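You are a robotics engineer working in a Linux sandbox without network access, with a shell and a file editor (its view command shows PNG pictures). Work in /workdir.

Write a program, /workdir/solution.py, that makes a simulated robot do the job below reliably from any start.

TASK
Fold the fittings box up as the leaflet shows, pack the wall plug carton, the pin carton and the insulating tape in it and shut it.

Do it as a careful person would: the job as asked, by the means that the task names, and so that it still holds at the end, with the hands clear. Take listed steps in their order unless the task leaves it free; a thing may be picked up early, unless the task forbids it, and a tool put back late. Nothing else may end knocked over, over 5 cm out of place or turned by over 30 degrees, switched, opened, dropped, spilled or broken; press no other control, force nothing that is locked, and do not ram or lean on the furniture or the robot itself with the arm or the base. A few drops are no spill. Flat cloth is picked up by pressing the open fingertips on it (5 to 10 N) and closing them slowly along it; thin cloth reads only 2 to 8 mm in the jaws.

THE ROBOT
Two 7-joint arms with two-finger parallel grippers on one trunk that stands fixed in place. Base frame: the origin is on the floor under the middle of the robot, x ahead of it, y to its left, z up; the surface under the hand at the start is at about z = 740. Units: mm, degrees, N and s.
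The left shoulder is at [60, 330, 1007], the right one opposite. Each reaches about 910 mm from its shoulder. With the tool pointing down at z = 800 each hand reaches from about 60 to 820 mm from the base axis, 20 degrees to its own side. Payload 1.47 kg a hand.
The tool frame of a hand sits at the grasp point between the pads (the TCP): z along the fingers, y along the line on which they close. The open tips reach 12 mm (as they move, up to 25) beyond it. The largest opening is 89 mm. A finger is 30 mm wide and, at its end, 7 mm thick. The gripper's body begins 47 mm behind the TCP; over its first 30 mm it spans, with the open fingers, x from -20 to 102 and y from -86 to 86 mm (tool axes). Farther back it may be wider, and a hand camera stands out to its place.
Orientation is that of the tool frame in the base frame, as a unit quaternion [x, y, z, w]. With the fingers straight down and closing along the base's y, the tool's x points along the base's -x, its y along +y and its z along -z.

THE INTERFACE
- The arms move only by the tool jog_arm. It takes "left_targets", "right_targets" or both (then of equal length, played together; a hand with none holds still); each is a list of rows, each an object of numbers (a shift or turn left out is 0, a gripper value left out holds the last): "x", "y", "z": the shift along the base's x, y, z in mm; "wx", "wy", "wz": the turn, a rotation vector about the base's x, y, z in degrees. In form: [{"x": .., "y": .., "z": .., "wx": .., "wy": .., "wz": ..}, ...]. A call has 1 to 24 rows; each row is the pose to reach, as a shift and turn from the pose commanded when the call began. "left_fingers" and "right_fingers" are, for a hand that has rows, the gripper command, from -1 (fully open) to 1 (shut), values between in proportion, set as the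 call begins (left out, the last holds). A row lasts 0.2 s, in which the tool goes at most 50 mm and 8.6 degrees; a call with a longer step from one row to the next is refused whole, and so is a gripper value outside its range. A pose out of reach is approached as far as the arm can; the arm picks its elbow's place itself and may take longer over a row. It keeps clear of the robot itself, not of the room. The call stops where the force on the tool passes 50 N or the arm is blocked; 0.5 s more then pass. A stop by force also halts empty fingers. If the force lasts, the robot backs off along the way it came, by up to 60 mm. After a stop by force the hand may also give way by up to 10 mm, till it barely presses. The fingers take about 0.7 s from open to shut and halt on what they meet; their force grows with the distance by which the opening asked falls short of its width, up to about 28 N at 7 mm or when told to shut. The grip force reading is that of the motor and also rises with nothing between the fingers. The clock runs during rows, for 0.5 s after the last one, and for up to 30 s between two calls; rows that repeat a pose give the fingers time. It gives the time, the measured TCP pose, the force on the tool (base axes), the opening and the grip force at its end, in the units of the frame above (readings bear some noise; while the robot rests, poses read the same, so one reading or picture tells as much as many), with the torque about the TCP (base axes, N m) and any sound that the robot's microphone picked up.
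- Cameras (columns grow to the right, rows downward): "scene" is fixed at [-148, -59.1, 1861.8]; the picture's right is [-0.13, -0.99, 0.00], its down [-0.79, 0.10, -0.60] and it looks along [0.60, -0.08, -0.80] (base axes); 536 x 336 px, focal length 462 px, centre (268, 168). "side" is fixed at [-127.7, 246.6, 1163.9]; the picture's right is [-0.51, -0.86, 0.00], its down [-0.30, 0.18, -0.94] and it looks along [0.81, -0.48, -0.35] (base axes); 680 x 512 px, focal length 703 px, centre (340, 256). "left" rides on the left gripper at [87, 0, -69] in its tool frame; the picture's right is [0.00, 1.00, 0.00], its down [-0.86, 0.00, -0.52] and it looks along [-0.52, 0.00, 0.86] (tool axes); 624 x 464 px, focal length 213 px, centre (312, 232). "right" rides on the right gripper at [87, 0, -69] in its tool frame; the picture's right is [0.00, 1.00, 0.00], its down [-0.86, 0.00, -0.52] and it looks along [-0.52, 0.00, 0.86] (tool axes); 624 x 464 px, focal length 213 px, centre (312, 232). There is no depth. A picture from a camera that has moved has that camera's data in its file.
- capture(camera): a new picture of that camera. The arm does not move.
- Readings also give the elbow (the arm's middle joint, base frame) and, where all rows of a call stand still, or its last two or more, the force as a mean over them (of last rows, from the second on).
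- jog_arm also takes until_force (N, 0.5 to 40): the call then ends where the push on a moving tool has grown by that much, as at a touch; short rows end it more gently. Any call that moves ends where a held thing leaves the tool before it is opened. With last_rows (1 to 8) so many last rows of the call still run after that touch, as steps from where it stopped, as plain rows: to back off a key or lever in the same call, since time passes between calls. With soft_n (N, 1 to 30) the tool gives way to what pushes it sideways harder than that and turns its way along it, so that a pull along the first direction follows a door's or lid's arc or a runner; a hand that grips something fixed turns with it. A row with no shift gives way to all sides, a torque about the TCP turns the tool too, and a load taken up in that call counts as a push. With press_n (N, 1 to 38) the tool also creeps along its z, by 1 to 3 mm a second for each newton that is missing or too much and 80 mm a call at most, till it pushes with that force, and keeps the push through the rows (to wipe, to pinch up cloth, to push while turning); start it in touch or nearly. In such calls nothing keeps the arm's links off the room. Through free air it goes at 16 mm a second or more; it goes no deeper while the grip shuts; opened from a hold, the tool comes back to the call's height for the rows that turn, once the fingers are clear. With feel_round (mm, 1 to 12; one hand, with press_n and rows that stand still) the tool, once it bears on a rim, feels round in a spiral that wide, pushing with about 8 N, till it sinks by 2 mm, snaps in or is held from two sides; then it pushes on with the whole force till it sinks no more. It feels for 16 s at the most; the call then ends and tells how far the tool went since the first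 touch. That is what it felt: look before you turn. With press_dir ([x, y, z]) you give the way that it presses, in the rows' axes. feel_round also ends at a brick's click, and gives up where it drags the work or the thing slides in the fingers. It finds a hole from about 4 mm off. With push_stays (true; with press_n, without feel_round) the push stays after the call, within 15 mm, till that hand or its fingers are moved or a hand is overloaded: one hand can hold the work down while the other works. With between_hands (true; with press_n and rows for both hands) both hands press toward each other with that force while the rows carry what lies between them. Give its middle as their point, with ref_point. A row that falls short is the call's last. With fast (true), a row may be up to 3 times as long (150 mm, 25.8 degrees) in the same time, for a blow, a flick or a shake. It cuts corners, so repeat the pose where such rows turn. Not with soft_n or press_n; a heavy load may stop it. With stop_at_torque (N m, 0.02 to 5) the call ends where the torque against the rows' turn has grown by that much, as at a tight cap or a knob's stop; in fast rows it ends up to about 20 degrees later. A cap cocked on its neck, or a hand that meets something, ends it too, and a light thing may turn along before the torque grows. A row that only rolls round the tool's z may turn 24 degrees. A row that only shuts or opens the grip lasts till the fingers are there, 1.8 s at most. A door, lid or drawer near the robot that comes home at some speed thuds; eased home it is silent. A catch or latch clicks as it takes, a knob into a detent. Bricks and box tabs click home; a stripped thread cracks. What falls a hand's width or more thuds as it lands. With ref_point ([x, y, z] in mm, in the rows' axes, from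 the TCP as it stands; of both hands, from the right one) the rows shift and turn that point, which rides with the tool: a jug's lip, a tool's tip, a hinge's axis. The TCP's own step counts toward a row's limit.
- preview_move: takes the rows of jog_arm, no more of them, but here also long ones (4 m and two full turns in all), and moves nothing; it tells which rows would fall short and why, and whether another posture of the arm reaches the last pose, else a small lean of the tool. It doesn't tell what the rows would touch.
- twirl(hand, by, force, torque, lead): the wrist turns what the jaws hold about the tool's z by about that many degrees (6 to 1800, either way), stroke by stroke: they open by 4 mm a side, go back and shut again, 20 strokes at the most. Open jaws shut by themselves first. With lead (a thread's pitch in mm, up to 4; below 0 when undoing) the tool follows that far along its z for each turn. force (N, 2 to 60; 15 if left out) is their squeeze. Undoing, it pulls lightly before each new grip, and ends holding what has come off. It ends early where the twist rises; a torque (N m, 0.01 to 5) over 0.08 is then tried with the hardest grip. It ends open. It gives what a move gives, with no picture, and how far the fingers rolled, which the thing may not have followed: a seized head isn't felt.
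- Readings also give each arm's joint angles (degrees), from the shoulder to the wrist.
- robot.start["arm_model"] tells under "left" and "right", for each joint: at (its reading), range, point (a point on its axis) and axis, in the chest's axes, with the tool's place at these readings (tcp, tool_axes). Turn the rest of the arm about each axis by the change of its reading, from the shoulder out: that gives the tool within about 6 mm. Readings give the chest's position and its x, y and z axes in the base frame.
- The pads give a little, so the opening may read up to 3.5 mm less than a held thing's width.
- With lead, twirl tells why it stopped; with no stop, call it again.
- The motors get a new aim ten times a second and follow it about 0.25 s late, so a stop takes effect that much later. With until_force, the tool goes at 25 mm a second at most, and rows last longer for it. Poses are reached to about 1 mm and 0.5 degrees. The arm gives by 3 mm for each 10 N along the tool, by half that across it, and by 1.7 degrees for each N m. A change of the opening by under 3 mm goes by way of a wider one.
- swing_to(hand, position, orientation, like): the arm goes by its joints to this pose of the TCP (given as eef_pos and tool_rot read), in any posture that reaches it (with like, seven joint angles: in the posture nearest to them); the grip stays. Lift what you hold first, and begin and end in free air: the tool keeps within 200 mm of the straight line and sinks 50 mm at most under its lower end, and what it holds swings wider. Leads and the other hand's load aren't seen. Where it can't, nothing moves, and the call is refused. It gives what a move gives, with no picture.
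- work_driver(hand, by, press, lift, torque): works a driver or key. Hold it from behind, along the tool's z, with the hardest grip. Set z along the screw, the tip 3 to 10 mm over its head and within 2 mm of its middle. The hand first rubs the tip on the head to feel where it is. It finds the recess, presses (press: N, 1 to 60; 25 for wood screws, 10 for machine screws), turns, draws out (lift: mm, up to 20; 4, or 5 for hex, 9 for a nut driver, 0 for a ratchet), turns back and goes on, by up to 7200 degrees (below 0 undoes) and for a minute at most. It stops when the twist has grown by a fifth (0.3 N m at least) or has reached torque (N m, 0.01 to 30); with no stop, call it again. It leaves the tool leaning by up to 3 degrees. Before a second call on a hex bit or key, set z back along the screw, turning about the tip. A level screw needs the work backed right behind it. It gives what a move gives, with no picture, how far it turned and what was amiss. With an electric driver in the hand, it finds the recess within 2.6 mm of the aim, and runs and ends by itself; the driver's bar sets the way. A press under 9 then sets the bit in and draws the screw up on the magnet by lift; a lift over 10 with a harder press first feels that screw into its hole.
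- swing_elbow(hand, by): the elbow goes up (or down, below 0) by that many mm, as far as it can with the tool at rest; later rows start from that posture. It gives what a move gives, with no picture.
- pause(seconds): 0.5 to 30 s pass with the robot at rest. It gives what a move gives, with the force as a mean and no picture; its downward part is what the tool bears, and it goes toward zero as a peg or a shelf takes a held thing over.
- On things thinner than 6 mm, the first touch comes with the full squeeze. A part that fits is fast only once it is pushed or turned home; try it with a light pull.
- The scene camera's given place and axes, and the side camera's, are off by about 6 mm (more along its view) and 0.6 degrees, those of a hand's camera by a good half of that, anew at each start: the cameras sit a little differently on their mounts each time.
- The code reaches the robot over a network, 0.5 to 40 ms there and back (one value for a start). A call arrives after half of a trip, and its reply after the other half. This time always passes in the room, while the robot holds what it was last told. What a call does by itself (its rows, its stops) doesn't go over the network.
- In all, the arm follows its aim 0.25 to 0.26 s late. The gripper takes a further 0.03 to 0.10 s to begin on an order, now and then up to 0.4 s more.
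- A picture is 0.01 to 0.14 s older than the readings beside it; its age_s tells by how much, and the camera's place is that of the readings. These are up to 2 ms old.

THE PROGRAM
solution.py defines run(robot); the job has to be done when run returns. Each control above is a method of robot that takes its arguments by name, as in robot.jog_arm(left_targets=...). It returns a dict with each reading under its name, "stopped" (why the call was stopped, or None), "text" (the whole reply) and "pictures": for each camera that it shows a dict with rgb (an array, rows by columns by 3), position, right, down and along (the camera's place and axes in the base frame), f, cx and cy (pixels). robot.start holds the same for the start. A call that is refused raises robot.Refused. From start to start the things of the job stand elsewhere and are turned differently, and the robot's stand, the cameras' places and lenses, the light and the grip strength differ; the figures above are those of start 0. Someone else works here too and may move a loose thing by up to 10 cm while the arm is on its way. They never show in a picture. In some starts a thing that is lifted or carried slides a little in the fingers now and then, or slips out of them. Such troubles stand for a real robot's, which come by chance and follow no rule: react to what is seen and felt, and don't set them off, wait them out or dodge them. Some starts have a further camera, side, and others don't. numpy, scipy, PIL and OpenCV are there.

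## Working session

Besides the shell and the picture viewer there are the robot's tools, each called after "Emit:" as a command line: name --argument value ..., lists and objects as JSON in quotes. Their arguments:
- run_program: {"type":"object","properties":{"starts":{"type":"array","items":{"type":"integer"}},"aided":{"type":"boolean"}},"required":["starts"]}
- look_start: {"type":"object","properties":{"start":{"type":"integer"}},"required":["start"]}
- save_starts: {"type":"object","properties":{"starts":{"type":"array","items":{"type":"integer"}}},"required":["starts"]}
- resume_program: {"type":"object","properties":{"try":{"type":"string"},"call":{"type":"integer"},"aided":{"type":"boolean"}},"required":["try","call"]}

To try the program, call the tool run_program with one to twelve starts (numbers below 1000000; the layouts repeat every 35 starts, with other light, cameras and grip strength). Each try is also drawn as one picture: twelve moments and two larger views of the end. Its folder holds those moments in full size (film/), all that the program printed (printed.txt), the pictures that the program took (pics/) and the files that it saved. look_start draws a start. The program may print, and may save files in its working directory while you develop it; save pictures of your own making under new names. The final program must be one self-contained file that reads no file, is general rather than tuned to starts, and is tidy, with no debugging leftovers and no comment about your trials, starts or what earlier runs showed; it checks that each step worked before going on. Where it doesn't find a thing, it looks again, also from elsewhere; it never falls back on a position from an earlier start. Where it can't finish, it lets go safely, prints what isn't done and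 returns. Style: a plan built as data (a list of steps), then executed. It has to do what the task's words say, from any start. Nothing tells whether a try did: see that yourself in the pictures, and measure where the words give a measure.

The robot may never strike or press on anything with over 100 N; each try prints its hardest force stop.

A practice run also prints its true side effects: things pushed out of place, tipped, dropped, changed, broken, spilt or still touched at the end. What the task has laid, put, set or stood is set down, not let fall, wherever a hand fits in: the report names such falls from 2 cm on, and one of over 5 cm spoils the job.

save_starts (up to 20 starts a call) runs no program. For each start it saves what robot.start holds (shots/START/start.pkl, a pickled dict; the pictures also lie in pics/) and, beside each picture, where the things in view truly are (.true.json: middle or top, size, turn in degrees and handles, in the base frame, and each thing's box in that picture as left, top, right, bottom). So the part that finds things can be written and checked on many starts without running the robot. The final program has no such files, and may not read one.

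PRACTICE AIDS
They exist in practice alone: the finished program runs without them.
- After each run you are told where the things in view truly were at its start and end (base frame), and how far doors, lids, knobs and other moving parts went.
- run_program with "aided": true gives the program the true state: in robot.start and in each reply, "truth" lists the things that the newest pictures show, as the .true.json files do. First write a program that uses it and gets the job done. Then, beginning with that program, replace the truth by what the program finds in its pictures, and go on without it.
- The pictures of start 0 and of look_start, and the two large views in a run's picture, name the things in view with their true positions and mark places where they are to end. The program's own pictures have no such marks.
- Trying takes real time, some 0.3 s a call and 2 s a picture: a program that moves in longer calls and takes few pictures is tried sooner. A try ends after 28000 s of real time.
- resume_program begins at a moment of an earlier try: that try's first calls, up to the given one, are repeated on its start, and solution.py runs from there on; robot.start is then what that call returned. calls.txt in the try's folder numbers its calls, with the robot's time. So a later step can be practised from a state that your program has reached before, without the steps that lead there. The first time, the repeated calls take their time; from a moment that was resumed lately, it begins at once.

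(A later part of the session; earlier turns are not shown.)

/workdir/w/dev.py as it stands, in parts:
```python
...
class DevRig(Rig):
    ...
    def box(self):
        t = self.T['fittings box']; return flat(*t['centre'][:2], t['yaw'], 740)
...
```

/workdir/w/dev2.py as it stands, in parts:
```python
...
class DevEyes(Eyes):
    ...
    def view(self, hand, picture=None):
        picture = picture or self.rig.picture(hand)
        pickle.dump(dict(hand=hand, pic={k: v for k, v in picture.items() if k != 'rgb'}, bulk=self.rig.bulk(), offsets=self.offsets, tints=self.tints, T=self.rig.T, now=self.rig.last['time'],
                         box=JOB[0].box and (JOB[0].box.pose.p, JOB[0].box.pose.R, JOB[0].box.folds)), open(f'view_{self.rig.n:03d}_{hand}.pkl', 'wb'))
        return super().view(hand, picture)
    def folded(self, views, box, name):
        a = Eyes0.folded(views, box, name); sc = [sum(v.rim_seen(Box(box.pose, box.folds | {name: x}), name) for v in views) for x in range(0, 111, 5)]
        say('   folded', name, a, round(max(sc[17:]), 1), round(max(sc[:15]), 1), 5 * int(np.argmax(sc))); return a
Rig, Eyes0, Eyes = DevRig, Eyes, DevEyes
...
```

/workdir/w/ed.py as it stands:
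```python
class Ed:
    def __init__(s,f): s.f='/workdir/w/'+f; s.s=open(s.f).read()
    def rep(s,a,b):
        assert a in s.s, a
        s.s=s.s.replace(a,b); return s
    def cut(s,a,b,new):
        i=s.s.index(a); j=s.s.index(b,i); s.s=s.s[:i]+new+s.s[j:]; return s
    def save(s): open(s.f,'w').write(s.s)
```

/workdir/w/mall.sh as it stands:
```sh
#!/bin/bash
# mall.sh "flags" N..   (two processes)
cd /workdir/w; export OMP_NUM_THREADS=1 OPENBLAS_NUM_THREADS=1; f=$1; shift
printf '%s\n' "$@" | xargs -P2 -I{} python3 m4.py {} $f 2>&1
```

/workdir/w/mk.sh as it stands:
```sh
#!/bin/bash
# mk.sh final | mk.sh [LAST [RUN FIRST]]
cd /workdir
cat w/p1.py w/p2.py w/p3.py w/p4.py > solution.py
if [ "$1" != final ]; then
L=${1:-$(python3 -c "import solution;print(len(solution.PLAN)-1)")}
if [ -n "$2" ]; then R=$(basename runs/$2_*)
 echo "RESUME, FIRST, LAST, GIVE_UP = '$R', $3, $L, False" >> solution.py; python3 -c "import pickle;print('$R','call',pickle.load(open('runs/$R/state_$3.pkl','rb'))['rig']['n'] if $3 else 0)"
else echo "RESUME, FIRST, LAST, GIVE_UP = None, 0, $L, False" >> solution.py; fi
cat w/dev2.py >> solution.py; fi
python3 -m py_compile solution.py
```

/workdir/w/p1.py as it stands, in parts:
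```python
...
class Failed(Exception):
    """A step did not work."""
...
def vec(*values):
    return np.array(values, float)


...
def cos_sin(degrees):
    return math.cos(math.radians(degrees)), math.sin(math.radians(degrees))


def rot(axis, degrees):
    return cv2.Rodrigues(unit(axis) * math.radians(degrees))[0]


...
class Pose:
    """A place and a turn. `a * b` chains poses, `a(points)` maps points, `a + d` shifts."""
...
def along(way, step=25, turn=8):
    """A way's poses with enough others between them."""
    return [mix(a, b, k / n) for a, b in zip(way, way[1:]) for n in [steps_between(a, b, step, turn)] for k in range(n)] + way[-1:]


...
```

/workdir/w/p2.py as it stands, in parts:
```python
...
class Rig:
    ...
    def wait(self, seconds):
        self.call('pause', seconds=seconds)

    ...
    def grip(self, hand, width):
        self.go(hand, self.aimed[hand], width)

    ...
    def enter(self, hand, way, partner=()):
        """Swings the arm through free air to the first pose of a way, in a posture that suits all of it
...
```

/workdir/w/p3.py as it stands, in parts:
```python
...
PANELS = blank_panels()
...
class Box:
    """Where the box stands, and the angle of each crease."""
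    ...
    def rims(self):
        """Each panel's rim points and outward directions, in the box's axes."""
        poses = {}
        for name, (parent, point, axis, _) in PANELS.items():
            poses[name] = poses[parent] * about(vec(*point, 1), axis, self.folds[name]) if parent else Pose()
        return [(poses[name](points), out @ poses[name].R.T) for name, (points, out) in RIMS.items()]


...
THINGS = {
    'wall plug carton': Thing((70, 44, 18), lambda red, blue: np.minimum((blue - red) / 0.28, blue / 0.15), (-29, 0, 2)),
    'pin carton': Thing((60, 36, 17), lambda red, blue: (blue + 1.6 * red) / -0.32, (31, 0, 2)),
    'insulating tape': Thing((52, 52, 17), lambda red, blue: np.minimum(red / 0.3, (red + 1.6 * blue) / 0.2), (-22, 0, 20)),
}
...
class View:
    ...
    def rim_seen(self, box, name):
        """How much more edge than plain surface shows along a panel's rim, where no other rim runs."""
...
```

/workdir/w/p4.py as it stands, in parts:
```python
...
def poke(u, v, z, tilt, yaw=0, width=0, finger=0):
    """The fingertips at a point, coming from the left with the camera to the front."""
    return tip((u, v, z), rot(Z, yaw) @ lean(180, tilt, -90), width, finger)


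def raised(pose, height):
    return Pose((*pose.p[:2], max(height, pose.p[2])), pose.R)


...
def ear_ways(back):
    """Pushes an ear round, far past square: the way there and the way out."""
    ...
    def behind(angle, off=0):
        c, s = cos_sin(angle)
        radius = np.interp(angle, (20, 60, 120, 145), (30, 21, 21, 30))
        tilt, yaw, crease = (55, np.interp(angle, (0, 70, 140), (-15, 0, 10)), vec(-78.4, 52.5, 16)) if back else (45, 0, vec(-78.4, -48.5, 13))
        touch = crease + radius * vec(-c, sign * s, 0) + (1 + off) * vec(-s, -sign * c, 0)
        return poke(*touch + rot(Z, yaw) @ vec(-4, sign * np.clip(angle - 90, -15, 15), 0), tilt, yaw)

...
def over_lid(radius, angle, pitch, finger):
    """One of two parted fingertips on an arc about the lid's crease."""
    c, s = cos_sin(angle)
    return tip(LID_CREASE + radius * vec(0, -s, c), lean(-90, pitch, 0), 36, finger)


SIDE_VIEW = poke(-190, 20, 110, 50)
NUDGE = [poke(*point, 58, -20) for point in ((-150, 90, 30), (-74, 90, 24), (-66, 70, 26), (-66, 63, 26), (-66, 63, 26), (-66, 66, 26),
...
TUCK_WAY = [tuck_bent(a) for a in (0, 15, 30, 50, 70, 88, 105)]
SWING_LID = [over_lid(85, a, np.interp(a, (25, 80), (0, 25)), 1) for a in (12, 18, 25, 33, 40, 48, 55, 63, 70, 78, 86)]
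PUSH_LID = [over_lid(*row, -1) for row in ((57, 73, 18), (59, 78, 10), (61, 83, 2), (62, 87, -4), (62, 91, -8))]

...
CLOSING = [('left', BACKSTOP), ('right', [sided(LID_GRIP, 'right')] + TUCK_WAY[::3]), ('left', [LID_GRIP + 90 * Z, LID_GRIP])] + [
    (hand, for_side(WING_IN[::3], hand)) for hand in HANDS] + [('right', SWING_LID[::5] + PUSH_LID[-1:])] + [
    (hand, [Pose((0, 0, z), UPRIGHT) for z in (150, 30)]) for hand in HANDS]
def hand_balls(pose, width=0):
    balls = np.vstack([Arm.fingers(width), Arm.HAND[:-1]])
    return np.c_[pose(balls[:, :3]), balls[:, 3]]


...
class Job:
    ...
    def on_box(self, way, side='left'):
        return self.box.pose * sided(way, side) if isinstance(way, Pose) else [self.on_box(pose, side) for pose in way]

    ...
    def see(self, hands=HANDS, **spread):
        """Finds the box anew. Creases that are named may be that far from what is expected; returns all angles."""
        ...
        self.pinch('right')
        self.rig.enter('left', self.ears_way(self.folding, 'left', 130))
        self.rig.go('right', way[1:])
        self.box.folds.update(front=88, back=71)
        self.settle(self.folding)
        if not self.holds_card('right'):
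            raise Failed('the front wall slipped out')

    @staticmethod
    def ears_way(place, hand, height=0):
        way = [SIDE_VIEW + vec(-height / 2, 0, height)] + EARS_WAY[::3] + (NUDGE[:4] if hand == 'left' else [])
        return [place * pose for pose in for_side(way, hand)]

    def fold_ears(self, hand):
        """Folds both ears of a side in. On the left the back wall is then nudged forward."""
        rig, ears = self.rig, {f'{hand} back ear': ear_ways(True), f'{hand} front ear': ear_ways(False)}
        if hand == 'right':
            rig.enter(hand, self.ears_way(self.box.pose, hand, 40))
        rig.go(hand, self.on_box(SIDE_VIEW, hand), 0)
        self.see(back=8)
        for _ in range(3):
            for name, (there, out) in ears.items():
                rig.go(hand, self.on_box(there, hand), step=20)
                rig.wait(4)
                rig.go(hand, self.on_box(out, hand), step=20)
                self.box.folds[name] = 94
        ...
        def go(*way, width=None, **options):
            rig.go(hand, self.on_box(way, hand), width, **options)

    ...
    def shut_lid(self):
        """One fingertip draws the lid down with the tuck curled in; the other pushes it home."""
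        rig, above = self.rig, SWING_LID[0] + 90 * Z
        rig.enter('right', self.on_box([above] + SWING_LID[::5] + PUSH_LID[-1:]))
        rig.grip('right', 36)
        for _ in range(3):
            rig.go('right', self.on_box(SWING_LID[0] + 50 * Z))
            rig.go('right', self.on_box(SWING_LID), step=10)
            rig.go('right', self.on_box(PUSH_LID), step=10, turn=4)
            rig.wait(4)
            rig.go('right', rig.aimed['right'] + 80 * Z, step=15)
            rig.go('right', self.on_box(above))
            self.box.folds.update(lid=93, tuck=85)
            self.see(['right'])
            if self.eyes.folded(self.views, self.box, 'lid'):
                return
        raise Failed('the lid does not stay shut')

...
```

```bash
cd /workdir/runs; echo "#### 0"; cut -c1-190 046_start0/log.txt | sed -n '4,100p' | grep -v "left the tool"; echo "#### 5"; cut -c1-190 046_start5/log.txt | sed -n '7,200p'| grep -v "left the tool"
```

```text
#### 0
   W [ 472.3 -109.4] -70 C [ 457.3 -124.4] -70 edge 440.0
== 2 clear the blank's way [15] t=27 real=46  | [ 0 -1  1] 0 tilt 0
   find pin carton
   found pin  [1.2 2.4] -2 z8 t0
   carry [27] right tilt 55 -90 [600. 245.] -> [608. 196.] False pin  [1.2 2.4] -2 z8 t0
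== 3 slide the blank to the edge [27] t=68 real=70  | [ 0 -1  1] 0 tilt 0
   see [31] found 0.93 moved [-0.1  0.5] 0.0 fw -0 bw 0 lid 0 :  | [ 0 -1  1] 0 tilt 0
   see [41] found 0.93 moved [ 37.9 -65.5] 6.6 fw -0 bw 0 lid 0 :  | [ 0 -1  1] 0 tilt 0
   see [47] found 0.93 moved [ 13.8 -31.6] 6.5 fw -0 bw 0 lid 0 :  | [ 0 -1  1] -0 tilt 0
== 4 make room for folding [47] t=94 real=91  | [ 0 -1  1] -0 tilt 0
   carry [60] left tilt 0 0 [ 89. 293.] -> [ 45. 375.] True wall [ 0.6 -0.1] -1 z9 t0
   carry [73] left tilt 0 -90 [142. 200.] -> [45. 45.] True insu [ 0.2 -0.5] 0 z8 t0
== 5 grip the blank [74] t=140 real=128  | [ 0 -1  1] -0 tilt 0
   see [80] found 0.98 moved [ 0.3 -0.8] 0.1 fw 0 bw 0 lid 0 :  | [0 0 1] -0 tilt 0
== 6 fold the back wall up [85] t=155 real=138 BW=8 | [-1  1 12] -0 tilt 11
   see [98] found 0.95 moved [-1.9 -0.8] 0.1 fw -0 bw 73 lid 1 : BW=74 | [0 0 1] 0 tilt 0
== 7 fold the front wall up [98] t=174 real=158 BW=74 | [0 0 1] 0 tilt 0
== 8 fold the left ears in [102] t=184 real=172 BW=72 FW=89 | [ 0 -1  2] 0 tilt 1
   see [106] found 0.88 moved [-0.1 -0.5] 0.3 fw 88 bw 71 lid 1 : BW=72 FW=89 | [1 0 2] -0 tilt 1
   see [117] found 0.87 moved [-0.1 -0.1] 0.0 fw 86 bw 79 lid 1 : BW=79 FW=89 LBE=95? LFE=94 | [1 0 2] -0 tilt 1
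   folded left back ear True 7.9 0.0 100
   folded left front ear True 8.5 1.1 100
== 9 hold the walls by the left ears [117] t=215 real=213 BW=79 FW=89 LBE=95? LFE=94 | [1 0 2] -0 tilt 1
== 10 fold the right ears in [126] t=233 real=238 BW=90 FW=89 LBE=90 LFE=90 L=-9 | [ 2 -8  3] -0 tilt 2
   see [131] found 0.80 moved [ 0.6 -7.9] 0.4 fw 92 bw 85 lid -5 : BW=90 FW=89 LBE=90 LFE=90 L=-9 | [1 0 3] -1 tilt 2
   see [141] found 0.22 moved [-3.5  1. ] -4.6 fw 86 bw 86 lid -2 : BW=84 FW=52 LBE=95 LFE=94 RBE=52? RLG=6 | [-1  1  3] -1 tilt 2
   folded right back ear False -1.3 2.5 55
   folded right front ear False -4.6 0.0 0
   see [151] found 0.24 moved [-0.9  0.2] -0.7 fw 87 bw 85 lid -2 : BW=83 FW=52 LBE=96 LFE=94 RBE=57? RLG=9 | [0 1 3] -0 tilt 1
   folded right back ear False -2.1 3.0 60
   folded right front ear False -4.4 0.0 0
   see [161] found 0.24 moved [-1.  -0.1] -1.0 fw 86 bw 84 lid -1 : BW=82 FW=52 LBE=96 LFE=94 RBE=59? RLG=8 | [0 0 3] -0 tilt 1
   folded right back ear False -1.7 2.5 65
   folded right front ear False -4.5 0.0 0
FAILED the right ears do not stay in [ -2  42  50 112 -43  48 -88] [-16  28   0 104  42  82 130] BW=82 FW=52 LBE=96 LFE=94 RBE=59? RLG=8 | [0 0 3] -0 tilt 1
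#### 5
== 3 slide the blank to the edge [28] t=56 real=55  | [0 0 1] -1 tilt 0
   see [32] found 0.93 moved [-0.2 -0.1] -0.2 fw -0 bw 0 lid 0 :  | [1 0 1] -0 tilt 0
   see [42] found 0.88 moved [ 65.6 -61.2] 12.3 fw -0 bw 0 lid 0 :  | [1 0 1] 0 tilt 0
   see [50] found 0.89 moved [ 33.7 -38.1] 14.6 fw -0 bw 0 lid 0 :  | [1 0 1] -0 tilt 0
   see [58] found 0.89 moved [ 4.1 -0. ] 1.5 fw -0 bw 0 lid 0 :  | [1 0 1] 0 tilt 0
== 4 make room for folding [58] t=94 real=86  | [1 0 1] 0 tilt 0
   carry [71] left tilt 0 0 [ 91. 277.] -> [ 45. 345.] True wall [0.1 0.8] -0 z9 t0
   swing wanted [ 36.  -1.  -0. 114.  -0.  66. -92.] got [ 24  -1  12 114   0  66 -92]
   carry [84] left tilt 0 180 [104. 162.] -> [195. 315.] True insu [-0.9  0.9] 0 z8 t0
== 5 grip the blank [85] t=140 real=119  | [1 0 1] 0 tilt 0
   see [91] found 0.97 moved [ 0.8 -0.2] 0.0 fw -0 bw -0 lid -0 :  | [0 1 1] 0 tilt 0
== 6 fold the back wall up [96] t=155 real=130 BW=8 | [-1  1 12] 0 tilt 11
   see [108] found 0.97 moved [-1. -1.] 0.2 fw -1 bw 72 lid 0 : BW=73 | [1 0 1] 0 tilt 0
== 7 fold the front wall up [108] t=174 real=150 BW=73 | [1 0 1] 0 tilt 0
== 8 fold the left ears in [112] t=184 real=165 BW=72 FW=90 | [0 0 1] 0 tilt 0
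   see [116] found 0.86 moved [-0.7 -0. ] 0.2 fw 88 bw 72 lid 2 : BW=72 FW=89 | [1 0 1] -0 tilt 0
   see [127] found 0.85 moved [0.1 0. ] -0.0 fw 87 bw 77 lid 1 : BW=77 FW=90 LBE=94? LFE=94 | [1 0 1] -0 tilt 0
   folded left back ear True 6.9 -0.3 100
   folded left front ear True 8.1 1.8 100
== 9 hold the walls by the left ears [127] t=216 real=205 BW=77 FW=90 LBE=94? LFE=94 | [1 0 1] -0 tilt 0
   posture left [ -56.  -45.  106.  130.   14.   25. -116.] cost 82
== 10 fold the right ears in [136] t=234 real=230 BW=89 FW=89 LBE=90 LFE=90 L=-8 | [ 1 -6  2] -0 tilt 1
   see [141] found 0.89 moved [ 1.4 -6.2] 0.1 fw 91 bw 85 lid -3 : BW=89 FW=89 LBE=90 LFE=90 L=-8 | [0 0 2] -0 tilt 1
   see [151] found 0.85 moved [-0.7 -0.3] -0.1 fw 92 bw 85 lid -4 : BW=88 FW=89 LBE=90 LFE=90 L=-8 RBE=101? RFE=160? | [0 1 1] -0 tilt 0
   folded right back ear True 6.2 -1.9 105
   folded right front ear True 7.5 0.0 95
== 11 roll the right wall [151] t=264 real=268 BW=88 FW=89 LBE=90 LFE=90 L=-8 RBE=101? RFE=160? | [0 1 1] -0 tilt 0
   posture right [ 11.  35. -36. 101.  55.  97. 119.] cost 71
   see [156] found 0.82 moved [-0.5  0.6] -0.0 fw 87 bw 85 lid -4 : BW=88 FW=89 LBE=90 LFE=90 L=-8 RBE=101 RFE=160? | [1 0 1] -0 tilt 0
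   [172] heard: click
== 12 hold the right wall [173] t=287 real=301 BW=88? FW=88? LBE=90 LFE=90 L=-8? RBE=89 RFE=89 RIW=83 ROW=90 RWT=96 | [1 1 1] -0 tilt 0
== 13 roll the left wall [178] t=293 real=307 BW=87 FW=88 LBE=90? LFE=90? RBE=89 RFE=89 RIW=84 ROW=90 RWT=96 | [0 1 1] -0 tilt 0
   see [183] found 0.73 moved [0.6 1.2] -0.0 fw 86 bw 86 lid -0 : BW=87 FW=88 LBE=90? LFE=90? RBE=89 RFE=89 RIW=84 ROW=90 RWT=96 | [-1  0  1] 0 tilt 0
   [199] heard: click
== 14 set the tray down [200] t=317 real=337 BW=87? FW=88? | [-1 -1  1] 0 tilt 0
   see [207] found 0.83 moved [-1.7 -0.8] -0.2 fw 86 bw 86 lid 0 : BW=87? FW=87? | [0 0 1] 0 tilt 0
== 15 pack the wall plug carton [207] t=323 real=343 BW=87? FW=87? | [0 0 1] 0 tilt 0
   carry [220] left tilt 0 180 [ 45. 345.] -> [195. 105.] True wall [-1.6 -0.8] -0 z11 t0
   see [223] found 0.94 moved [1.3 0.2] -0.1 fw 86 bw 87 lid -1 : BW=87 FW=87 | [0 0 1] 0 tilt 0
== 16 pack the pin carton [224] t=352 real=365 BW=87 FW=87 | [0 0 1] 0 tilt 0
   carry [237] right tilt 55 0 [540. 285.] -> [480.  90.] True pin  [1.1 0. ] -1 z8 t0
   posture right [ -36.   40.   64.   79.  -35.   83. -170.] cost 93
   find pin carton
   swing wanted [  3.  -3.   4. 114.   0.  54.  -0.] got [-10  -3  16 114   1  54  -1]
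   found pin  [-0.5 -0.2] -0 z8 t0
   carry [253] right tilt 0 180 [480.  90.] -> [427.  98.] False pin  [-0.5 -0.2] -0 z8 t0
   carry [265] right tilt 0 180 [427.  98.] -> [249.  75.] True pin  [0.2 0.3] 1 z10 t0
   see [268] found 0.96 moved [-1.   1.2] -0.1 fw 86 bw 87 lid -0 : BW=87 FW=87 | [1 0 1] 1 tilt 0
== 17 pack the insulating tape [269] t=426 real=420 BW=87 FW=87 | [1 0 1] 1 tilt 0
   carry [283] left tilt 0 180 [195. 315.] -> [202. 103.] True insu [-1.1 -0.4] 0 z28 t0
   see [286] found 0.94 moved [ 1.3 -0.3] 0.2 fw 86 bw 88 lid -1 : BW=87 FW=87 | [0 0 1] 0 tilt 0
== 18 fold the right wing in [287] t=459 real=446 BW=87 FW=87 | [0 0 1] 0 tilt 0
   see [294] found 0.80 moved [-2.9  0.2] 0.1 fw 88 bw 87 lid -2 : BW=87 FW=87? | [3 0 1] 0 tilt 0
   see [303] found 0.80 moved [1.7 5.1] -0.1 fw 87 bw 88 lid 1 : BW=87 FW=87? L=3 RLG=97 | [ 1 -1  1] 0 tilt 0
   folded right wing True 4.6 1.5 90
== 19 fold the left wing in [306] t=494 real=478 BW=87? FW=87? RLG=97 | [ 1 -1  1] 0 tilt 0
   see [313] found 0.82 moved [-0.6  2.9] -0.1 fw 84 bw 89 lid -0 : BW=87 FW=87? RLG=97 | [ 2 -4  1] 0 tilt 0
   see [322] found 0.88 moved [0.6 5.2] -0.1 fw 87 bw 87 lid 3 : BW=87 FW=87? LLG=94 L=3 RLG=97 | [ 2 -1  1] 0 tilt 0
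   folded left wing True 6.3 0.7 95
== 20 fold the tuck [322] t=525 real=510 BW=87 FW=87? LLG=94 L=3 RLG=97 | [ 2 -1  1] 0 tilt 0
== 21 shut the lid [333] t=550 real=542 BW=87 FW=87? LLG=94 RLG=97 TF=61 | [0 0 1] 0 tilt 0
   [338] force right [-1.4 -4.1 26.2]
   [339] force right [-0.9 -4.2 26. ]
   see [345] found 0.32 moved [-1.3 -0.3] -0.3 fw 86 bw 89 lid 93 : BW=91 FW=85? LLG=94 L=41 RLG=97 TF=70? | [1 0 1] -0 tilt 0
   folded lid False 9.3 16.7 50
   see [353] found 0.69 moved [-0.1 -4.7] -0.5 fw 85 bw 88 lid 93 : BW=92 FW=85? LLG=94 L=52 RLG=97 TF=54? | [1 0 1] 0 tilt 0
   folded lid False 0.0 6.9 60
   see [361] found 0.67 moved [-0.4 -6.5] 1.3 fw 86 bw 88 lid 93 : BW=92 FW=85? LLG=94 L=53 RLG=97 TF=54? | [1 0 1] -0 tilt 0
   folded lid False 0.9 8.1 65
FAILED the lid does not stay shut [ 14  44   6 101  80  60 130] [ 39  13 -10  97   2  70 103] BW=92 FW=85? LLG=94 L=53 RLG=97 TF=54? | [1 0 1] -0 tilt 0
```

```bash
cd /workdir/runs; sed -n '/^32[3-9] /p;/^33[0-9] /p;/^34[0-9] /p;/^35[0-2] /p' 046_start5/full.txt | sed 's/l: \(\[[^]]*\]\) \(F\[[^]]*\]\).*r: /L\2 r: /; s/w\([0-9.]*\) \[.*$/w\1/' | cut -c1-200; echo; grep -n "==\|FAILED" 046_start3/log.txt | tail -3 | cut -c1-150;  tail -32 046_start3/full.txt | head -18| sed 's/l: \(\[[^]]*\]\) \(F\[[^]]*\]\).*r: /L\2 r: /; s/w\([0-9.]*\) \[.*$/w\1/' | cut -c1-200; echo; tail -24 043_start27/full.txt | head -16 | sed 's/l: \(\[[^]]*\]\) \(F\[[^]]*\]\).*r: /L\2 r: /; s/w\([0-9.]*\) \[.*$/w\1/' | cut -c1-200; echo;  sed -n '/^12[6-9] /p;/^13[0-9] /p' 046_start0/full.txt | cut -c1-260
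```

```text
323 swing_to 530 BW=87 FW=87? LLG=94 L=3 RLG=97 | [ 2 -1  1] 0 tilt 0 LF[ 0.  0. -0.] r: [541. -84. 890.] F[-0. -0.  2.] w1.7
324 jog_arm 533 BW=87 FW=87? LLG=94 L=3 RLG=97 | [ 2 -1  1] 0 tilt 0 LF[-0.  0.  0.] r: [541. -84. 890.] F[-0. -0.  1.] w1.7
325 jog_arm 534 BW=87 FW=87? LLG=94 L=3 RLG=97 | [ 2 -1  1] 0 tilt 0 LF[-0. -1. -0.] r: [541. -84. 890.] F[ 1. -1.  1.] w1.7
326 jog_arm 535 BW=87 FW=87? LLG=94 RLG=97 | [ 2 -1  1] 0 tilt 0 LF[0. 0. 0.] r: [541. -84. 888.] F[0. 0. 0.] w15.7
327 jog_arm 536 BW=87 FW=87? LLG=94 RLG=97 | [ 2 -1  1] 0 tilt 0 LF[-0. -0. -0.] r: [540. -62. 924.] F[-1. -0.  0.] w15.7
328 jog_arm 537 BW=87 FW=87? LLG=94 RLG=97 TF=3 | [ 1 -1  1] -1 tilt 0 LF[-0. -0. -0.] r: [540. -62. 924.] F[ 0. -0.  0.] w2.1
329 jog_arm 541 BW=87 FW=87? LLG=94 RLG=97 TF=107 | [1 0 1] 0 tilt 0 LF[1. 1. 0.] r: [506. -72. 879.] F[-1.  1. -0.] w2.1
330 pause 546 BW=87 FW=87? LLG=94 RLG=97 TF=107 | [1 0 1] 0 tilt 0 LF[ 0.  0. -0.] r: [506. -72. 879.] F[-0. -0. -0.] w2.1
331 jog_arm 547 BW=87 FW=87? LLG=94 RLG=97 TF=64 | [0 0 1] 0 tilt 0 LF[-0.  1. -0.] r: [509. -72. 905.] F[-0. -0.  0.] w2.1
332 jog_arm 548 BW=87 FW=87? LLG=94 RLG=97 TF=61 | [0 0 1] 0 tilt 0 LF[0. 0. 0.] r: [509. -71. 905.] F[ 0. -0. -0.] w19.8
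333 jog_arm 550 BW=87 FW=87? LLG=94 RLG=97 TF=61 | [0 0 1] 0 tilt 0 LF[-1. -0.  1.] r: [ 459. -122.  984.] F[-0. -0. -0.] w19.8
334 swing_to 553 BW=87 FW=87? LLG=94 RLG=97 TF=61 | [0 0 1] 0 tilt 0 LF[ 0. -0. -0.] r: [536. -60. 989.] F[ 1. -0. -0.] w19.8
335 jog_arm 554 BW=87 FW=87? LLG=94 RLG=97 TF=61 | [0 0 1] 0 tilt 0 LF[-0. -0. -0.] r: [536. -60. 989.] F[ 0. -0. -0.] w35.8
336 jog_arm 554 BW=87 FW=87? LLG=94 RLG=97 TF=61 | [0 0 1] 0 tilt 0 LF[-0.  0. -0.] r: [536. -60. 949.] F[ 0. -0. -0.] w35.8
337 jog_arm 560 BW=92 FW=87 LLG=94 L=66 RLG=97 TF=122 | [-1  3  1] 0 tilt 0 LF[-0. -0. -0.] r: [459. -80. 827.] F[-2. -1.  3.] w37.1
338 jog_arm 562 BW=91 FW=87 LLG=94 L=70 RLG=97 TF=117 | [1 3 1] 0 tilt 0 LF[-0.  0.  1.] r: [469. -78. 833.] F[-1. -4. 26.] w45.2
339 pause 566 BW=91 FW=86 LLG=94 L=70 RLG=97 TF=117 | [0 3 1] 0 tilt 0 LF[ 0. -0. -0.] r: [469. -78. 833.] F[-1. -4. 26.] w45.2
340 jog_arm 568 BW=91 FW=85 LLG=94 L=57 RLG=97 TF=71 | [-1  0  1] -1 tilt 0 LF[0. 1. 0.] r: [463. -79. 855.] F[-1.  0.  0.] w36.2
341 pause 569 BW=91 FW=85 LLG=94 L=58 RLG=97 TF=71 | [-1  0  1] -1 tilt 0 LF[-0. -0.  0.] r: [462. -80. 854.] F[-1.  0.  1.] w36.2
342 jog_arm 570 BW=91 FW=85? LLG=94 L=41 RLG=97 TF=70 | [0 0 1] -1 tilt 0 LF[ 1.  1. -0.] r: [461. -82. 897.] F[ 0. -1.  0.] w36.2
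343 jog_arm 571 BW=91 FW=85? LLG=94 L=41 RLG=97 TF=70? | [0 0 1] -1 tilt 0 LF[ 0. -0. -0.] r: [535. -60. 990.] F[-1.  0.  0.] w36.2
344 pause 572 BW=91 FW=85? LLG=94 L=41 RLG=97 TF=70? | [0 0 1] -1 tilt 0 LF[ 0. -0. -0.] r: [535. -60. 989.] F[0. 0. 0.] w36.2
346 jog_arm 574 BW=91 FW=85? LLG=94 L=41 RLG=97 TF=70? | [1 0 1] -0 tilt 0 LF[ 0.  0. -0.] r: [535. -60. 949.] F[ 0. -0. -0.] w36.2
347 jog_arm 579 BW=92 FW=85 LLG=94 L=85 RLG=97 TF=39 | [0 0 1] -0 tilt 0 LF[-0. -0. -0.] r: [458. -80. 829.] F[-1. -1.  5.] w36.6
348 jog_arm 581 BW=92 FW=85 LLG=94 L=85 RLG=97 TF=37 | [ 1 -5  1] -0 tilt 0 LF[-0. -0.  0.] r: [464. -79. 822.] F[ 3. -0.  9.] w36.9
349 pause 586 BW=92 FW=85 LLG=94 L=86 RLG=97 TF=32 | [ 1 -5  1] -0 tilt 0 LF[0. 0. 0.] r: [464. -79. 822.] F[ 3. -1.  9.] w36.9
350 jog_arm 588 BW=92 FW=85? LLG=94 L=52 RLG=97 TF=54 | [ 1 -5  1] -0 tilt 0 LF[-1.  0. -0.] r: [461. -80. 897.] F[-0.  0.  0.] w36.0
351 jog_arm 589 BW=92 FW=85? LLG=94 L=52 RLG=97 TF=54? | [ 1 -5  1] -0 tilt 0 LF[ 0.  0. -0.] r: [535. -60. 990.] F[-0. -0.  1.] w36.0
352 pause 590 BW=92 FW=85? LLG=94 L=52 RLG=97 TF=54? | [ 1 -5  1] -0 tilt 0 LF[-0. -0. -0.] r: [535. -60. 990.] F[ 0. -0. -0.] w36.0

60:== 20 fold the tuck [281] t=482 real=492 BW=87 FW=88? LLG=94 L=3 RLG=97 | [1 0 1] -0 tilt 0
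61:== 21 shut the lid [292] t=508 real=526 BW=87 FW=88? LLG=94 RLG=97 TF=62 | [0 0 1] -0 tilt 0
72:FAILED the lid does not stay shut [  6  63   3  65  56  86 139] [ 12  41  38  62 -24  84 135] BW=92 FW=85? LLG=94 L=52 RLG=97 TF=56? | [1 1 1] -1 t
286 jog_arm 494 BW=87 FW=88? LLG=94 RLG=97 | [1 0 1] -0 tilt 0 LF[-0.  0.  0.] r: [601.  22. 924.] F[-0. -0. -0.] w16.1
287 jog_arm 495 BW=87 FW=88? LLG=94 RLG=97 TF=3 | [1 0 1] -0 tilt 0 LF[0. 0. 0.] r: [602.  21. 924.] F[-0. -0. -0.] w2.0
288 jog_arm 499 BW=87 FW=88? LLG=94 RLG=97 TF=108 | [0 0 1] -0 tilt 0 LF[ 1.  0. -1.] r: [567.  23. 878.] F[-1.  0.  0.] w2.0
289 pause 504 BW=87 FW=88? LLG=94 RLG=97 TF=108 | [0 0 1] -0 tilt 0 LF[ 1. -0.  0.] r: [567.  23. 878.] F[-1.  0. -0.] w2.0
290 jog_arm 505 BW=87 FW=88? LLG=94 RLG=97 TF=66 | [0 0 1] -0 tilt 0 LF[-1.  0.  1.] r: [570.  23. 905.] F[ 0. -1.  2.] w2.0
291 jog_arm 506 BW=87 FW=88? LLG=94 RLG=97 TF=62 | [0 0 1] -0 tilt 0 LF[0. 0. 0.] r: [570.  23. 905.] F[ 0. -0.  0.] w20.2
292 jog_arm 508 BW=87 FW=88? LLG=94 RLG=97 TF=62 | [0 0 1] -0 tilt 0 LF[0. 0. 1.] r: [506. -12. 984.] F[ 0. -0. -0.] w20.2
293 swing_to 511 BW=87 FW=88? LLG=94 RLG=97 TF=62 | [0 0 1] -0 tilt 0 LF[-0.  1.  0.] r: [599.  25. 990.] F[ 0. -1.  1.] w20.2
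294 jog_arm 512 BW=87 FW=88? LLG=94 RLG=97 TF=62 | [0 0 1] -0 tilt 0 LF[-0.  0.  0.] r: [598.  26. 989.] F[-0. -0. -0.] w35.9
295 jog_arm 513 BW=87 FW=88? LLG=94 RLG=97 TF=62 | [0 0 1] -0 tilt 0 LF[0. 0. 0.] r: [598.  26. 948.] F[ 1.  1. -1.] w35.9
296 jog_arm 518 BW=92 FW=88 LLG=94 L=66 RLG=97 TF=122 | [2 2 1] -0 tilt 0 LF[ 1. -1. -0.] r: [520.  27. 828.] F[0. 1. 2.] w36.9
297 jog_arm 521 BW=91 FW=88 LLG=94 L=70 RLG=97 TF=117 | [1 2 1] -0 tilt 0 LF[ 0. -1.  0.] r: [528.  28. 834.] F[-4. -8. 28.] w42.8
298 pause 525 BW=91 FW=88 LLG=94 L=71 RLG=97 TF=117 | [1 2 1] -0 tilt 0 LF[ 1.  0. -0.] r: [528.  28. 835.] F[-3. -8. 27.] w41.8
299 jog_arm 526 BW=92 FW=85 LLG=94 L=66 RLG=97 TF=72 | [0 1 1] -0 tilt 0 LF[-0. -0. -0.] r: [522.  27. 844.] F[0. 1. 3.] w36.1
300 pause 527 BW=92 FW=85 LLG=94 L=67 RLG=97 TF=71 | [0 1 1] -0 tilt 0 LF[0. 0. 0.] r: [521.  27. 842.] F[0. 0. 1.] w36.1
301 jog_arm 529 BW=92 FW=85? LLG=94 L=42 RLG=97 TF=70 | [0 0 1] -0 tilt 0 LF[-0. -1.  0.] r: [521.  28. 896.] F[-1. -0.  0.] w36.1
302 jog_arm 530 BW=92 FW=85? LLG=94 L=42 RLG=97 TF=70? | [0 0 1] -0 tilt 0 LF[-1.  0. -0.] r: [598.  26. 989.] F[-0.  1.  0.] w36.1
303 pause 531 BW=92 FW=85? LLG=94 L=42 RLG=97 TF=70? | [0 0 1] -0 tilt 0 LF[ 0. -0. -0.] r: [598.  25. 989.] F[ 0. -0. -0.] w36.1

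301 jog_arm 516 BW=86 FW=88? LLG=94 RLG=95 TF=62 | [-2  0  1] 1 tilt 0 LF[-0.  1.  0.] r: [437. -80. 986.] F[-0.  0. -0.] w20.0
302 swing_to 520 BW=86 FW=88? LLG=94 RLG=95 TF=62 | [-2  0  1] 1 tilt 0 LF[-0.  1. -0.] r: [508. -13. 989.] F[1. 1. 1.] w20.0
303 jog_arm 520 BW=86 FW=88? LLG=94 RLG=95 TF=62 | [-2  0  1] 1 tilt 0 LF[0. 0. 0.] r: [508. -13. 989.] F[-0. -0. -0.] w36.0
304 jog_arm 521 BW=86 FW=88? LLG=94 RLG=95 TF=62 | [-2  0  1] 1 tilt 0 LF[ 0. -1. -0.] r: [507. -13. 950.] F[1. 1. 1.] w36.0
305 jog_arm 527 BW=92 FW=87 LLG=94 L=66 RLG=95 TF=118 | [-4  4  1] 0 tilt 0 LF[ 2. -0.  0.] r: [434. -39. 829.] F[-3.  0.  3.] w36.8
306 jog_arm 529 BW=92 FW=87 LLG=94 L=91 RLG=95 TF=88 | [-2  0  1] -1 tilt 0 LF[ 0. -0.  0.] r: [436. -38. 819.] F[-1. -0.  4.] w36.1
307 pause 534 BW=92 FW=87 LLG=94 L=91 RLG=95 TF=88 | [-2  0  1] -1 tilt 0 LF[-0. -0. -0.] r: [436. -38. 818.] F[-0. -1.  3.] w36.1
308 jog_arm 535 BW=92 FW=87? LLG=94 L=91 RLG=95 TF=88? | [-2  0  1] -1 tilt 0 LF[1. 0. 1.] r: [437. -38. 898.] F[-0. -0. -1.] w36.1
309 jog_arm 536 BW=92 FW=87? LLG=94 L=91 RLG=95 TF=88? | [-2  0  1] -1 tilt 0 LF[ 0. -0. -0.] r: [509. -11. 990.] F[ 0. -1. -1.] w36.1
310 pause 538 BW=92 FW=87? LLG=94 L=91 RLG=95 TF=88? | [-2  0  1] -1 tilt 0 LF[-0. -0. -0.] r: [509. -12. 990.] F[-0. -0. -0.] w36.1
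313 jog_arm 539 BW=92 FW=87? LLG=94 L=91 RLG=95 TF=88? | [1 1 1] 1 tilt 0 LF[0. 0. 0.] r: [508. -11. 950.] F[-0. -0.  0.] w36.1
314 jog_arm 544 BW=92 FW=87 LLG=94 L=91 RLG=95 TF=88 | [1 1 1] 1 tilt 0 LF[0. 2. 0.] r: [432. -35. 827.] F[1. 1. 0.] w36.1
315 jog_arm 546 BW=92 FW=87 LLG=94 L=91 RLG=95 TF=88 | [1 1 1] 1 tilt 0 LF[-1. -0.  0.] r: [435. -34. 818.] F[0. 0. 3.] w36.1
316 pause 551 BW=92 FW=87 LLG=94 L=91 RLG=95 TF=88 | [1 1 1] 1 tilt 0 LF[-0.  0. -0.] r: [435. -34. 819.] F[-0.  0.  3.] w36.1
317 jog_arm 553 BW=92 FW=87? LLG=94 L=91 RLG=95 TF=88? | [1 1 1] 1 tilt 0 LF[-0. -0.  1.] r: [434. -36. 896.] F[ 0. -0. -1.] w36.1
318 jog_arm 554 BW=92 FW=87? LLG=94 L=91 RLG=95 TF=88? | [1 1 1] 1 tilt 0 LF[ 0.  1. -0.] r: [507. -12. 988.] F[-0.  0.  0.] w36.1

126 jog_arm 233 BW=90 FW=89 LBE=90 LFE=90 L=-9 | [ 2 -8  3] -0 tilt 2 l: [444. -38. 772.] F[-0. -1.  4.] w2.0 [ -2  41  51 112 -43  48 -88] r: [ 416. -270.  944.] F[-1.  0. -0.] w24.7 [ -1 -16   3 137  16  64  63]
127 swing_to 236 BW=90 FW=89 LBE=90 LFE=90 L=-9 | [ 2 -8  3] -0 tilt 2 l: [444. -38. 772.] F[-1.  0.  4.] w2.0 [ -2  41  50 112 -43  48 -87] r: [ 569. -317.  905.] F[0. 1. 0.] w24.7 [-15  33  -2  89  39  93 132]
128 jog_arm 236 BW=90 FW=89 LBE=90 LFE=90 L=-9 | [ 2 -8  3] -0 tilt 2 l: [444. -38. 772.] F[-0.  0.  5.] w2.0 [ -2  41  50 112 -43  48 -88] r: [ 564. -299.  865.] F[0. 0. 0.] w0.0 [-13  35  -1  94  40  87 130]
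129 pause 238 BW=90 FW=89 LBE=90 LFE=90 L=-9 | [ 2 -8  3] -0 tilt 2 l: [444. -38. 772.] F[-0. -0.  4.] w2.0 [ -2  41  50 112 -43  48 -87] r: [ 564. -299.  864.] F[0. 0. 0.] w0.0 [-13  34  -1  94  40  87 130]
132 jog_arm 242 BW=87 FW=52 LBE=121 LFE=95 L=-9? RBE=92 RLG=17 | [-32  -6   2] -13 tilt 0 l: [445. -29. 767.] F[-1. 10. -0.] w4.4 [ -2  41  50 112 -43  48 -87] r: [ 517. -176.  769.] F[  1. -11.   0.] w0.0 [ -8  34   7 116  58  62 125]
133 pause 247 BW=87 FW=52 LBE=122 LFE=94 L=-9? RBE=93 RLG=17 | [-32  -6   2] -13 tilt 1 l: [445. -29. 767.] F[-1. 10. -0.] w4.9 [ -2  41  50 112 -43  48 -87] r: [ 517. -176.  770.] F[  1. -10.   0.] w0.0 [ -8  34   7 116  58  63 125]
134 jog_arm 249 BW=84 FW=52 LBE=99 LFE=94 L=-9? RBE=52 RLG=17? | [-8 -3  4] -10 tilt 2 l: [444. -37. 771.] F[ 1.  0. -0.] w1.9 [ -2  42  50 112 -43  48 -88] r: [ 555. -264.  784.] F[ 0. -0.  1.] w0.0 [-14  42   2  98  45  79 125]
135 jog_arm 254 BW=84 FW=52? LBE=96 LFE=94 L=-9? RBE=52 RLG=17? | [-5  0  3] -7 tilt 2 l: [444. -37. 771.] F[ 0. -0. -0.] w1.9 [ -2  42  50 112 -43  48 -88] r: [ 468. -188.  770.] F[-0.  1. -0.] w0.0 [ -4  26   5 124  48  59 124]
136 pause 258 BW=84 FW=52? LBE=96 LFE=94 L=-9? RBE=52 RLG=17? | [-5  0  3] -7 tilt 2 l: [444. -37. 771.] F[ 0. -0. -0.] w1.9 [ -2  42  50 112 -43  48 -88] r: [ 468. -188.  770.] F[-0. -0. -0.] w0.0 [ -4  26   5 124  48  59 124]
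137 jog_arm 260 BW=84 FW=52 LBE=96 LFE=94 L=-9? RBE=52? RLG=17? | [-5  1  3] -6 tilt 2 l: [444. -37. 771.] F[-0. -1.  0.] w1.9 [ -2  42  50 112 -43  48 -88] r: [ 499. -283.  785.] F[-1.  0.  2.] w0.0 [-10  30  -1 114  40  70 122]
138 jog_arm 261 BW=84 FW=52 LBE=95 LFE=94 RBE=52? RLG=6 | [-4  2  3] -6 tilt 2 l: [444. -37. 771.] F[0. 1. 0.] w1.9 [ -2  42  50 112 -43  48 -88] r: [ 556. -302.  864.] F[ 0. -0.  0.] w0.0 [-15  33   1  96  38  86 130]
139 pause 262 BW=84 FW=52 LBE=95 LFE=94 RBE=52? RLG=6 | [-4  2  3] -6 tilt 2 l: [444. -37. 771.] F[-0.  0. -0.] w1.9 [ -2  42  50 111 -43  48 -88] r: [ 556. -302.  864.] F[-0. -0.  0.] w0.0 [-15  33   1  96  38  86 130]
```

View /workdir/runs/046_start0/film.png

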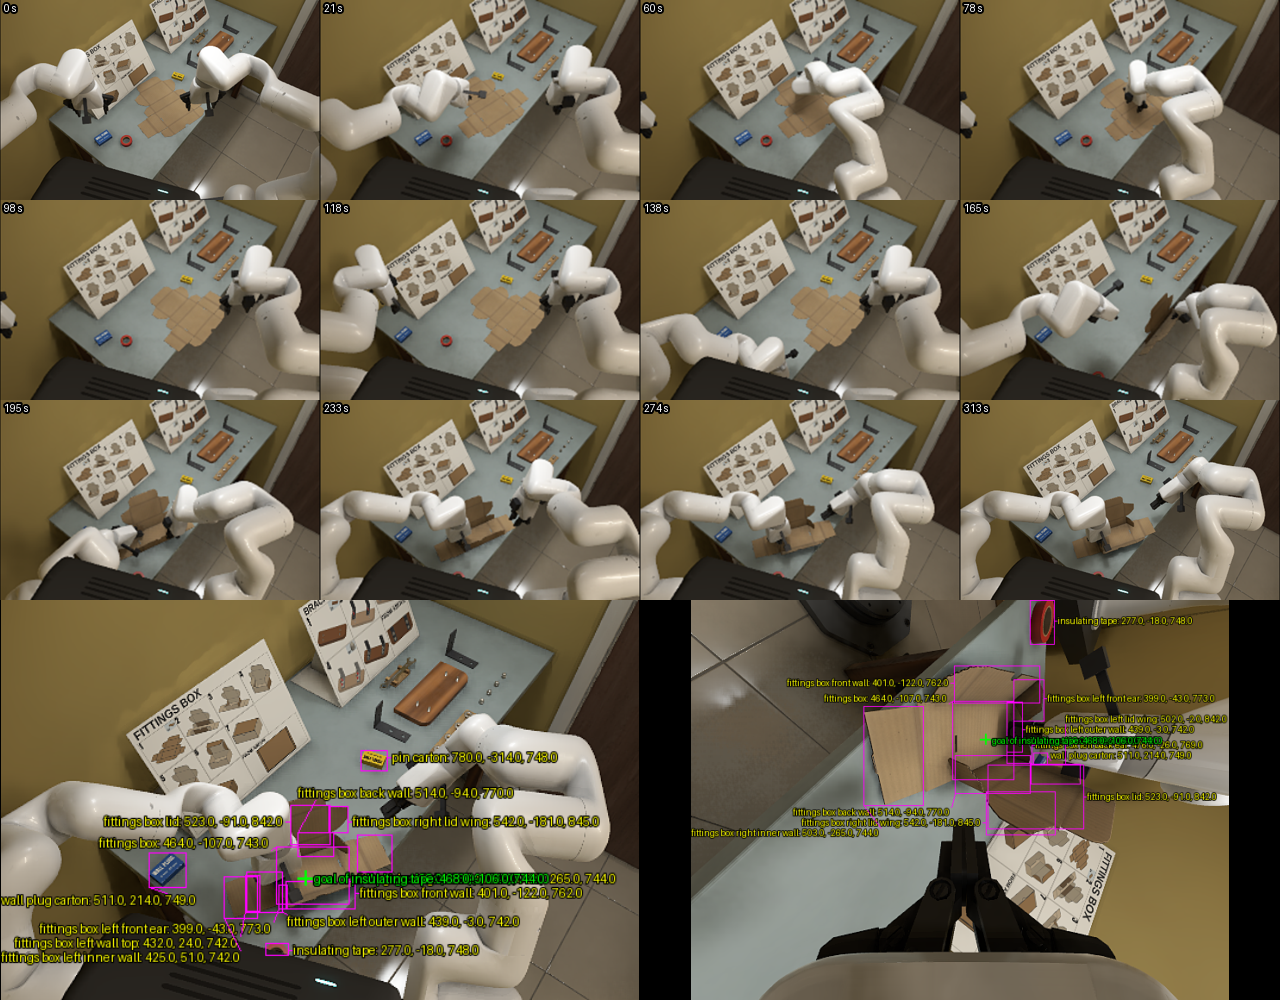

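```bash
cd /workdir/w; export OMP_NUM_THREADS=1
sed -n '/^20[89] /p;/^2[1-8][0-9] /p' ../runs/046_start5/full.txt | grep " L=" | cut -c1-100 | head; cat > g1.py <<'E'
exec(open("/workdir/w/lay.py").read().split("if __na"+"me__")[0])
def dense(name,folds):
    rim=dict(zip(PANELS,Box(Pose(),folds).rims()))[name][0]; return np.vstack([rim.mean(0)+(rim-rim.mean(0))*t for t in (1,.85,.7,.5,.25)])
def way(tilt,z,rm,yaws):
    def behind(angle,off=0):
        c,s=cos_sin(angle); radius=np.interp(angle,(20,60,120,145),(max(30,rm),rm,rm-3 if rm>24 else rm,30)); yaw=np.interp(angle,(0,70,140),yaws); crease=vec(-78.4,52.5,z)
        touch=crease+radius*vec(-c,-s,0)+(1+off)*vec(-s,c,0)
        return poke(*touch+rot(Z,yaw)@vec(-4,-np.clip(angle-90,-15,15),0),tilt,yaw)
    return [behind(0,10)]+[behind(a) for a in (20,40,60,75,90,105,120,135,150,172)]
if __name__=='__main__':
  for args in ((55,16,21,(-15,0,10)),(60,18,21,(-15,0,10)),(55,16,30,(-15,0,10)),(60,19,28,(-15,0,10)),(62,21,30,(-15,0,10)),(62,21,30,(-5,10,15)),(60,19,30,(0,12,15)),(60,19,33,(0,15,20)),(64,23,32,(0,12,15))):
    W=along(way(*args),4,2); B=[hand_balls(p) for p in W]; out=[]
    for folds in ({'back':89,'lid':0},{'back':89,'lid':-9},{'back':74}):
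        P=dense('left wing',folds); d=[(np.linalg.norm(b[:,None,:3]-P,axis=2).min(1)-b[:,3]).min() for b in B]; out.append(f'{min(d):.0f}@{np.argmin(d)*100//len(d)}%')
    A_=np.vstack(B); k=(A_[:,3]>12); P=dense('left front ear',{'front':89})
    print(args,out,'floor',round((A_[:,2]-A_[:,3]).min()),'front ear',round((np.linalg.norm(A_[:,None,:3]-P,axis=2).min(1)-A_[:,3]).min()))
E
python3 g1.py
```

```text
(55, 16, 21, (-15, 0, 10)) ['-11@41%', '-12@36%', '1@13%'] floor -2 front ear 15
(60, 18, 21, (-15, 0, 10)) ['-9@44%', '-7@38%', '4@30%'] floor -6 front ear 14
(55, 16, 30, (-15, 0, 10)) ['-9@41%', '-4@38%', '1@14%'] floor -2 front ear 15
(60, 19, 28, (-15, 0, 10)) ['-7@40%', '-3@40%', '6@14%'] floor -5 front ear 15
(62, 21, 30, (-15, 0, 10)) ['-4@41%', '-0@41%', '8@14%'] floor -6 front ear 15
(62, 21, 30, (-5, 10, 15)) ['2@41%', '7@41%', '13@8%'] floor -6 front ear 15
(60, 19, 30, (0, 12, 15)) ['1@41%', '7@41%', '12@8%'] floor -5 front ear 15
(60, 19, 33, (0, 15, 20)) ['6@44%', '10@97%', '15@5%'] floor -5 front ear 14
(64, 23, 32, (0, 12, 15)) ['7@44%', '8@97%', '19@8%'] floor -7 front ear 15
```

```bash
cd /workdir/w; export OMP_NUM_THREADS=1; python3 - <<'E'
from ed import Ed
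e=Ed('p4.py')
e.cut("        radius = np.interp(angle, (20, 60, 120, 145), (30, 21, 21, 30))","        touch = crease + radius",'''        if back:
            radius, tilt, yaw, crease = 32, 57, np.interp(angle, (0, 70, 140), (0, 15, 18)), vec(-78.4, 52.5, 20)
        else:
            radius, tilt, yaw, crease = np.interp(angle, (20, 60, 120, 145), (30, 21, 21, 30)), 45, 0, vec(-78.4, -48.5, 13)
''')
e.rep('''SIDE_VIEW = poke(''','''def lid_way(ajar):
    """Straddles the edge of a lid that leans forward by so much, which curls the tuck in, and draws it down."""
    arc = [over_lid(87, angle, np.interp(angle, (25, 80), (0, 25)), 1) for angle in np.linspace(ajar + 12, 86, 11)]
    return [arc[0] + rot(X, ajar) @ (50 * Z)] + arc


SIDE_VIEW = poke(''')
e.cut("SWING_LID = [","PUSH_LID = [","")
e.rep("[('right', SWING_LID[::5] + PUSH_LID[-1:])]","[('right', lid_way(0)[::5] + PUSH_LID[-1:])]")
e.cut("        rig, above = self.rig, SWING_LID[0] + 90 * Z","        raise Failed('the lid does not stay shut')",'''        rig, way = self.rig, lid_way(0)
        above = way[0] + 40 * Z
        rig.enter('right', self.on_box([above] + way[::5] + PUSH_LID[-1:]))
        rig.grip('right', 36)
        for _ in range(3):
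            rig.go('right', self.on_box([raised(way[0], 190), way[0]]))
            rig.go('right', self.on_box(way[1:]), step=10)
            rig.go('right', self.on_box(PUSH_LID), step=10, turn=4)
            rig.wait(4)
            rig.go('right', rig.aimed['right'] + 80 * Z, step=15)
            rig.go('right', self.on_box(above))
            self.box.folds.update(back=91, lid=90, tuck=85)
            self.see(['right'])
            if self.eyes.folded(self.views, self.box, 'lid'):
                return
            self.box.folds.update(lid=self.eyes.likeliest(self.views, self.box, 'lid', range(0, 71, 5))[1], tuck=62)
            way = lid_way(self.see(['right'], lid=8, tuck=12)['lid'])
''')
e.save()
e=Ed('p3.py')
e.rep("(-29, 0, 2))","(-29, 4, 2))").rep("(31, 0, 2))","(31, 4, 2))").rep("(-22, 0, 20))","(-22, 12, 20))")
e.cut("    @staticmethod\n    def folded(","    @staticmethod\n    def from_above",'''    @staticmethod
    def likeliest(views, box, name, angles):
        """How well a panel's rim shows at the best of some angles of its crease, and that angle."""
        return max((sum(view.rim_seen(Box(box.pose, box.folds | {name: angle}), name) for view in views), angle) for angle in angles)

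    def folded(self, views, box, name):
        """Whether a panel looks folded square, rather than standing farther open."""
        return self.likeliest(views, box, name, range(85, 111, 5))[0] + 2 > self.likeliest(views, box, name, range(0, 71, 5))[0]

''')
e.save()
e=Ed('dev2.py'); e.rep("a = Eyes0.folded(views, box, name)","a = super().folded(views, box, name)"); e.save()
E
python3 - <<'E'
exec(open("/workdir/w/g1.py").read().split("if __na"+"me__")[0])
B=[hand_balls(p) for p in along(ear_ways(True)[0],4,2)]
for folds in ({'back':89,'lid':0},{'back':89,'lid':-9},{'back':74}):
    P=dense('left wing',folds); print(min((np.linalg.norm(b[:,None,:3]-P,axis=2).min(1)-b[:,3]).min() for b in B))
E
./mall.sh "-n" 27 3 0 17| cut -c1-400; cd ..; w/mk.sh 22 046_start5 17 2>&1 | tail -1; cat w/mk.sh | head -8 | tail -3
```

```text
2.439587316329602
7.167769730420076
10.143856692414591
#27 W 472,-95,-74 C 457,-80,-74 e320 [43, 18, 25] <4> [wal l0 w44 119,269>210,300]  <9> Pl88  <11> Pr77 rJ7=4 <12> rJ7=4 <14> rJ7=0 <15> rJ7=4 <16> [pin r55 w36 582,308>450,120]  sim 390 cpu 19
#3 W 535,25,-91 C 535,25,-91 e360 [66, 12, 139] <3> lreach=0 <4> [ins l0 w52 167,145>105,150]  <5> Pr124 lbase=-33 rbase=-4 <6> rbase=-9 <7> rbase=1 lbase=-33 <9> Pl78  <10> Pr110 rdq=-47 <11> Pr77  <13> lJ7=5 <15> [wal l25 w70 109,294>225,165]  <16> Pr82 [pin r25 w36 631,238>630,165]  <21> Pr132  sim 402 cpu 28
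#0 W 457,-110,-74 C 442,-110,-74 e440 [62, 24, 25] <2> [pin r42 w60 606,245>270,270]  <4> [wal l0 w44 96,297>45,375] [ins l0 w52 149,203>45,45]  <9> Pl83  <11> rJ7=1 <12> rJ7=2 <14> rJ7=0 sim 408 cpu 33
#17 W 487,-65,-74 C 487,-50,-74 e300 [74, 17, 22] <4> [wal l0 w44 53,106>60,375] [ins l0 w52 107,273>165,315]  <9> Pl109  <10> Pr151  <11> Pr199 rJ7=5 <14> rJ7=2 <16> [pin r42 w60 560,210>465,60]  sim 406 cpu 24
FileNotFoundError: [Errno 2] No such file or directory: 'runs/046_start5_*/state_17.pkl'
L=${1:-$(python3 -c "import solution;print(len(solution.PLAN)-1)")}
if [ -n "$2" ]; then R=$(basename runs/$2_*)
 echo "RESUME, FIRST, LAST, GIVE_UP = '$R', $3, $L, False" >> solution.py; python3 -c "import pickle;print('$R','call',pickle.load(open('runs/$R/state_$3.pkl','rb'))['rig']['n'] if $3 else 0)"
```

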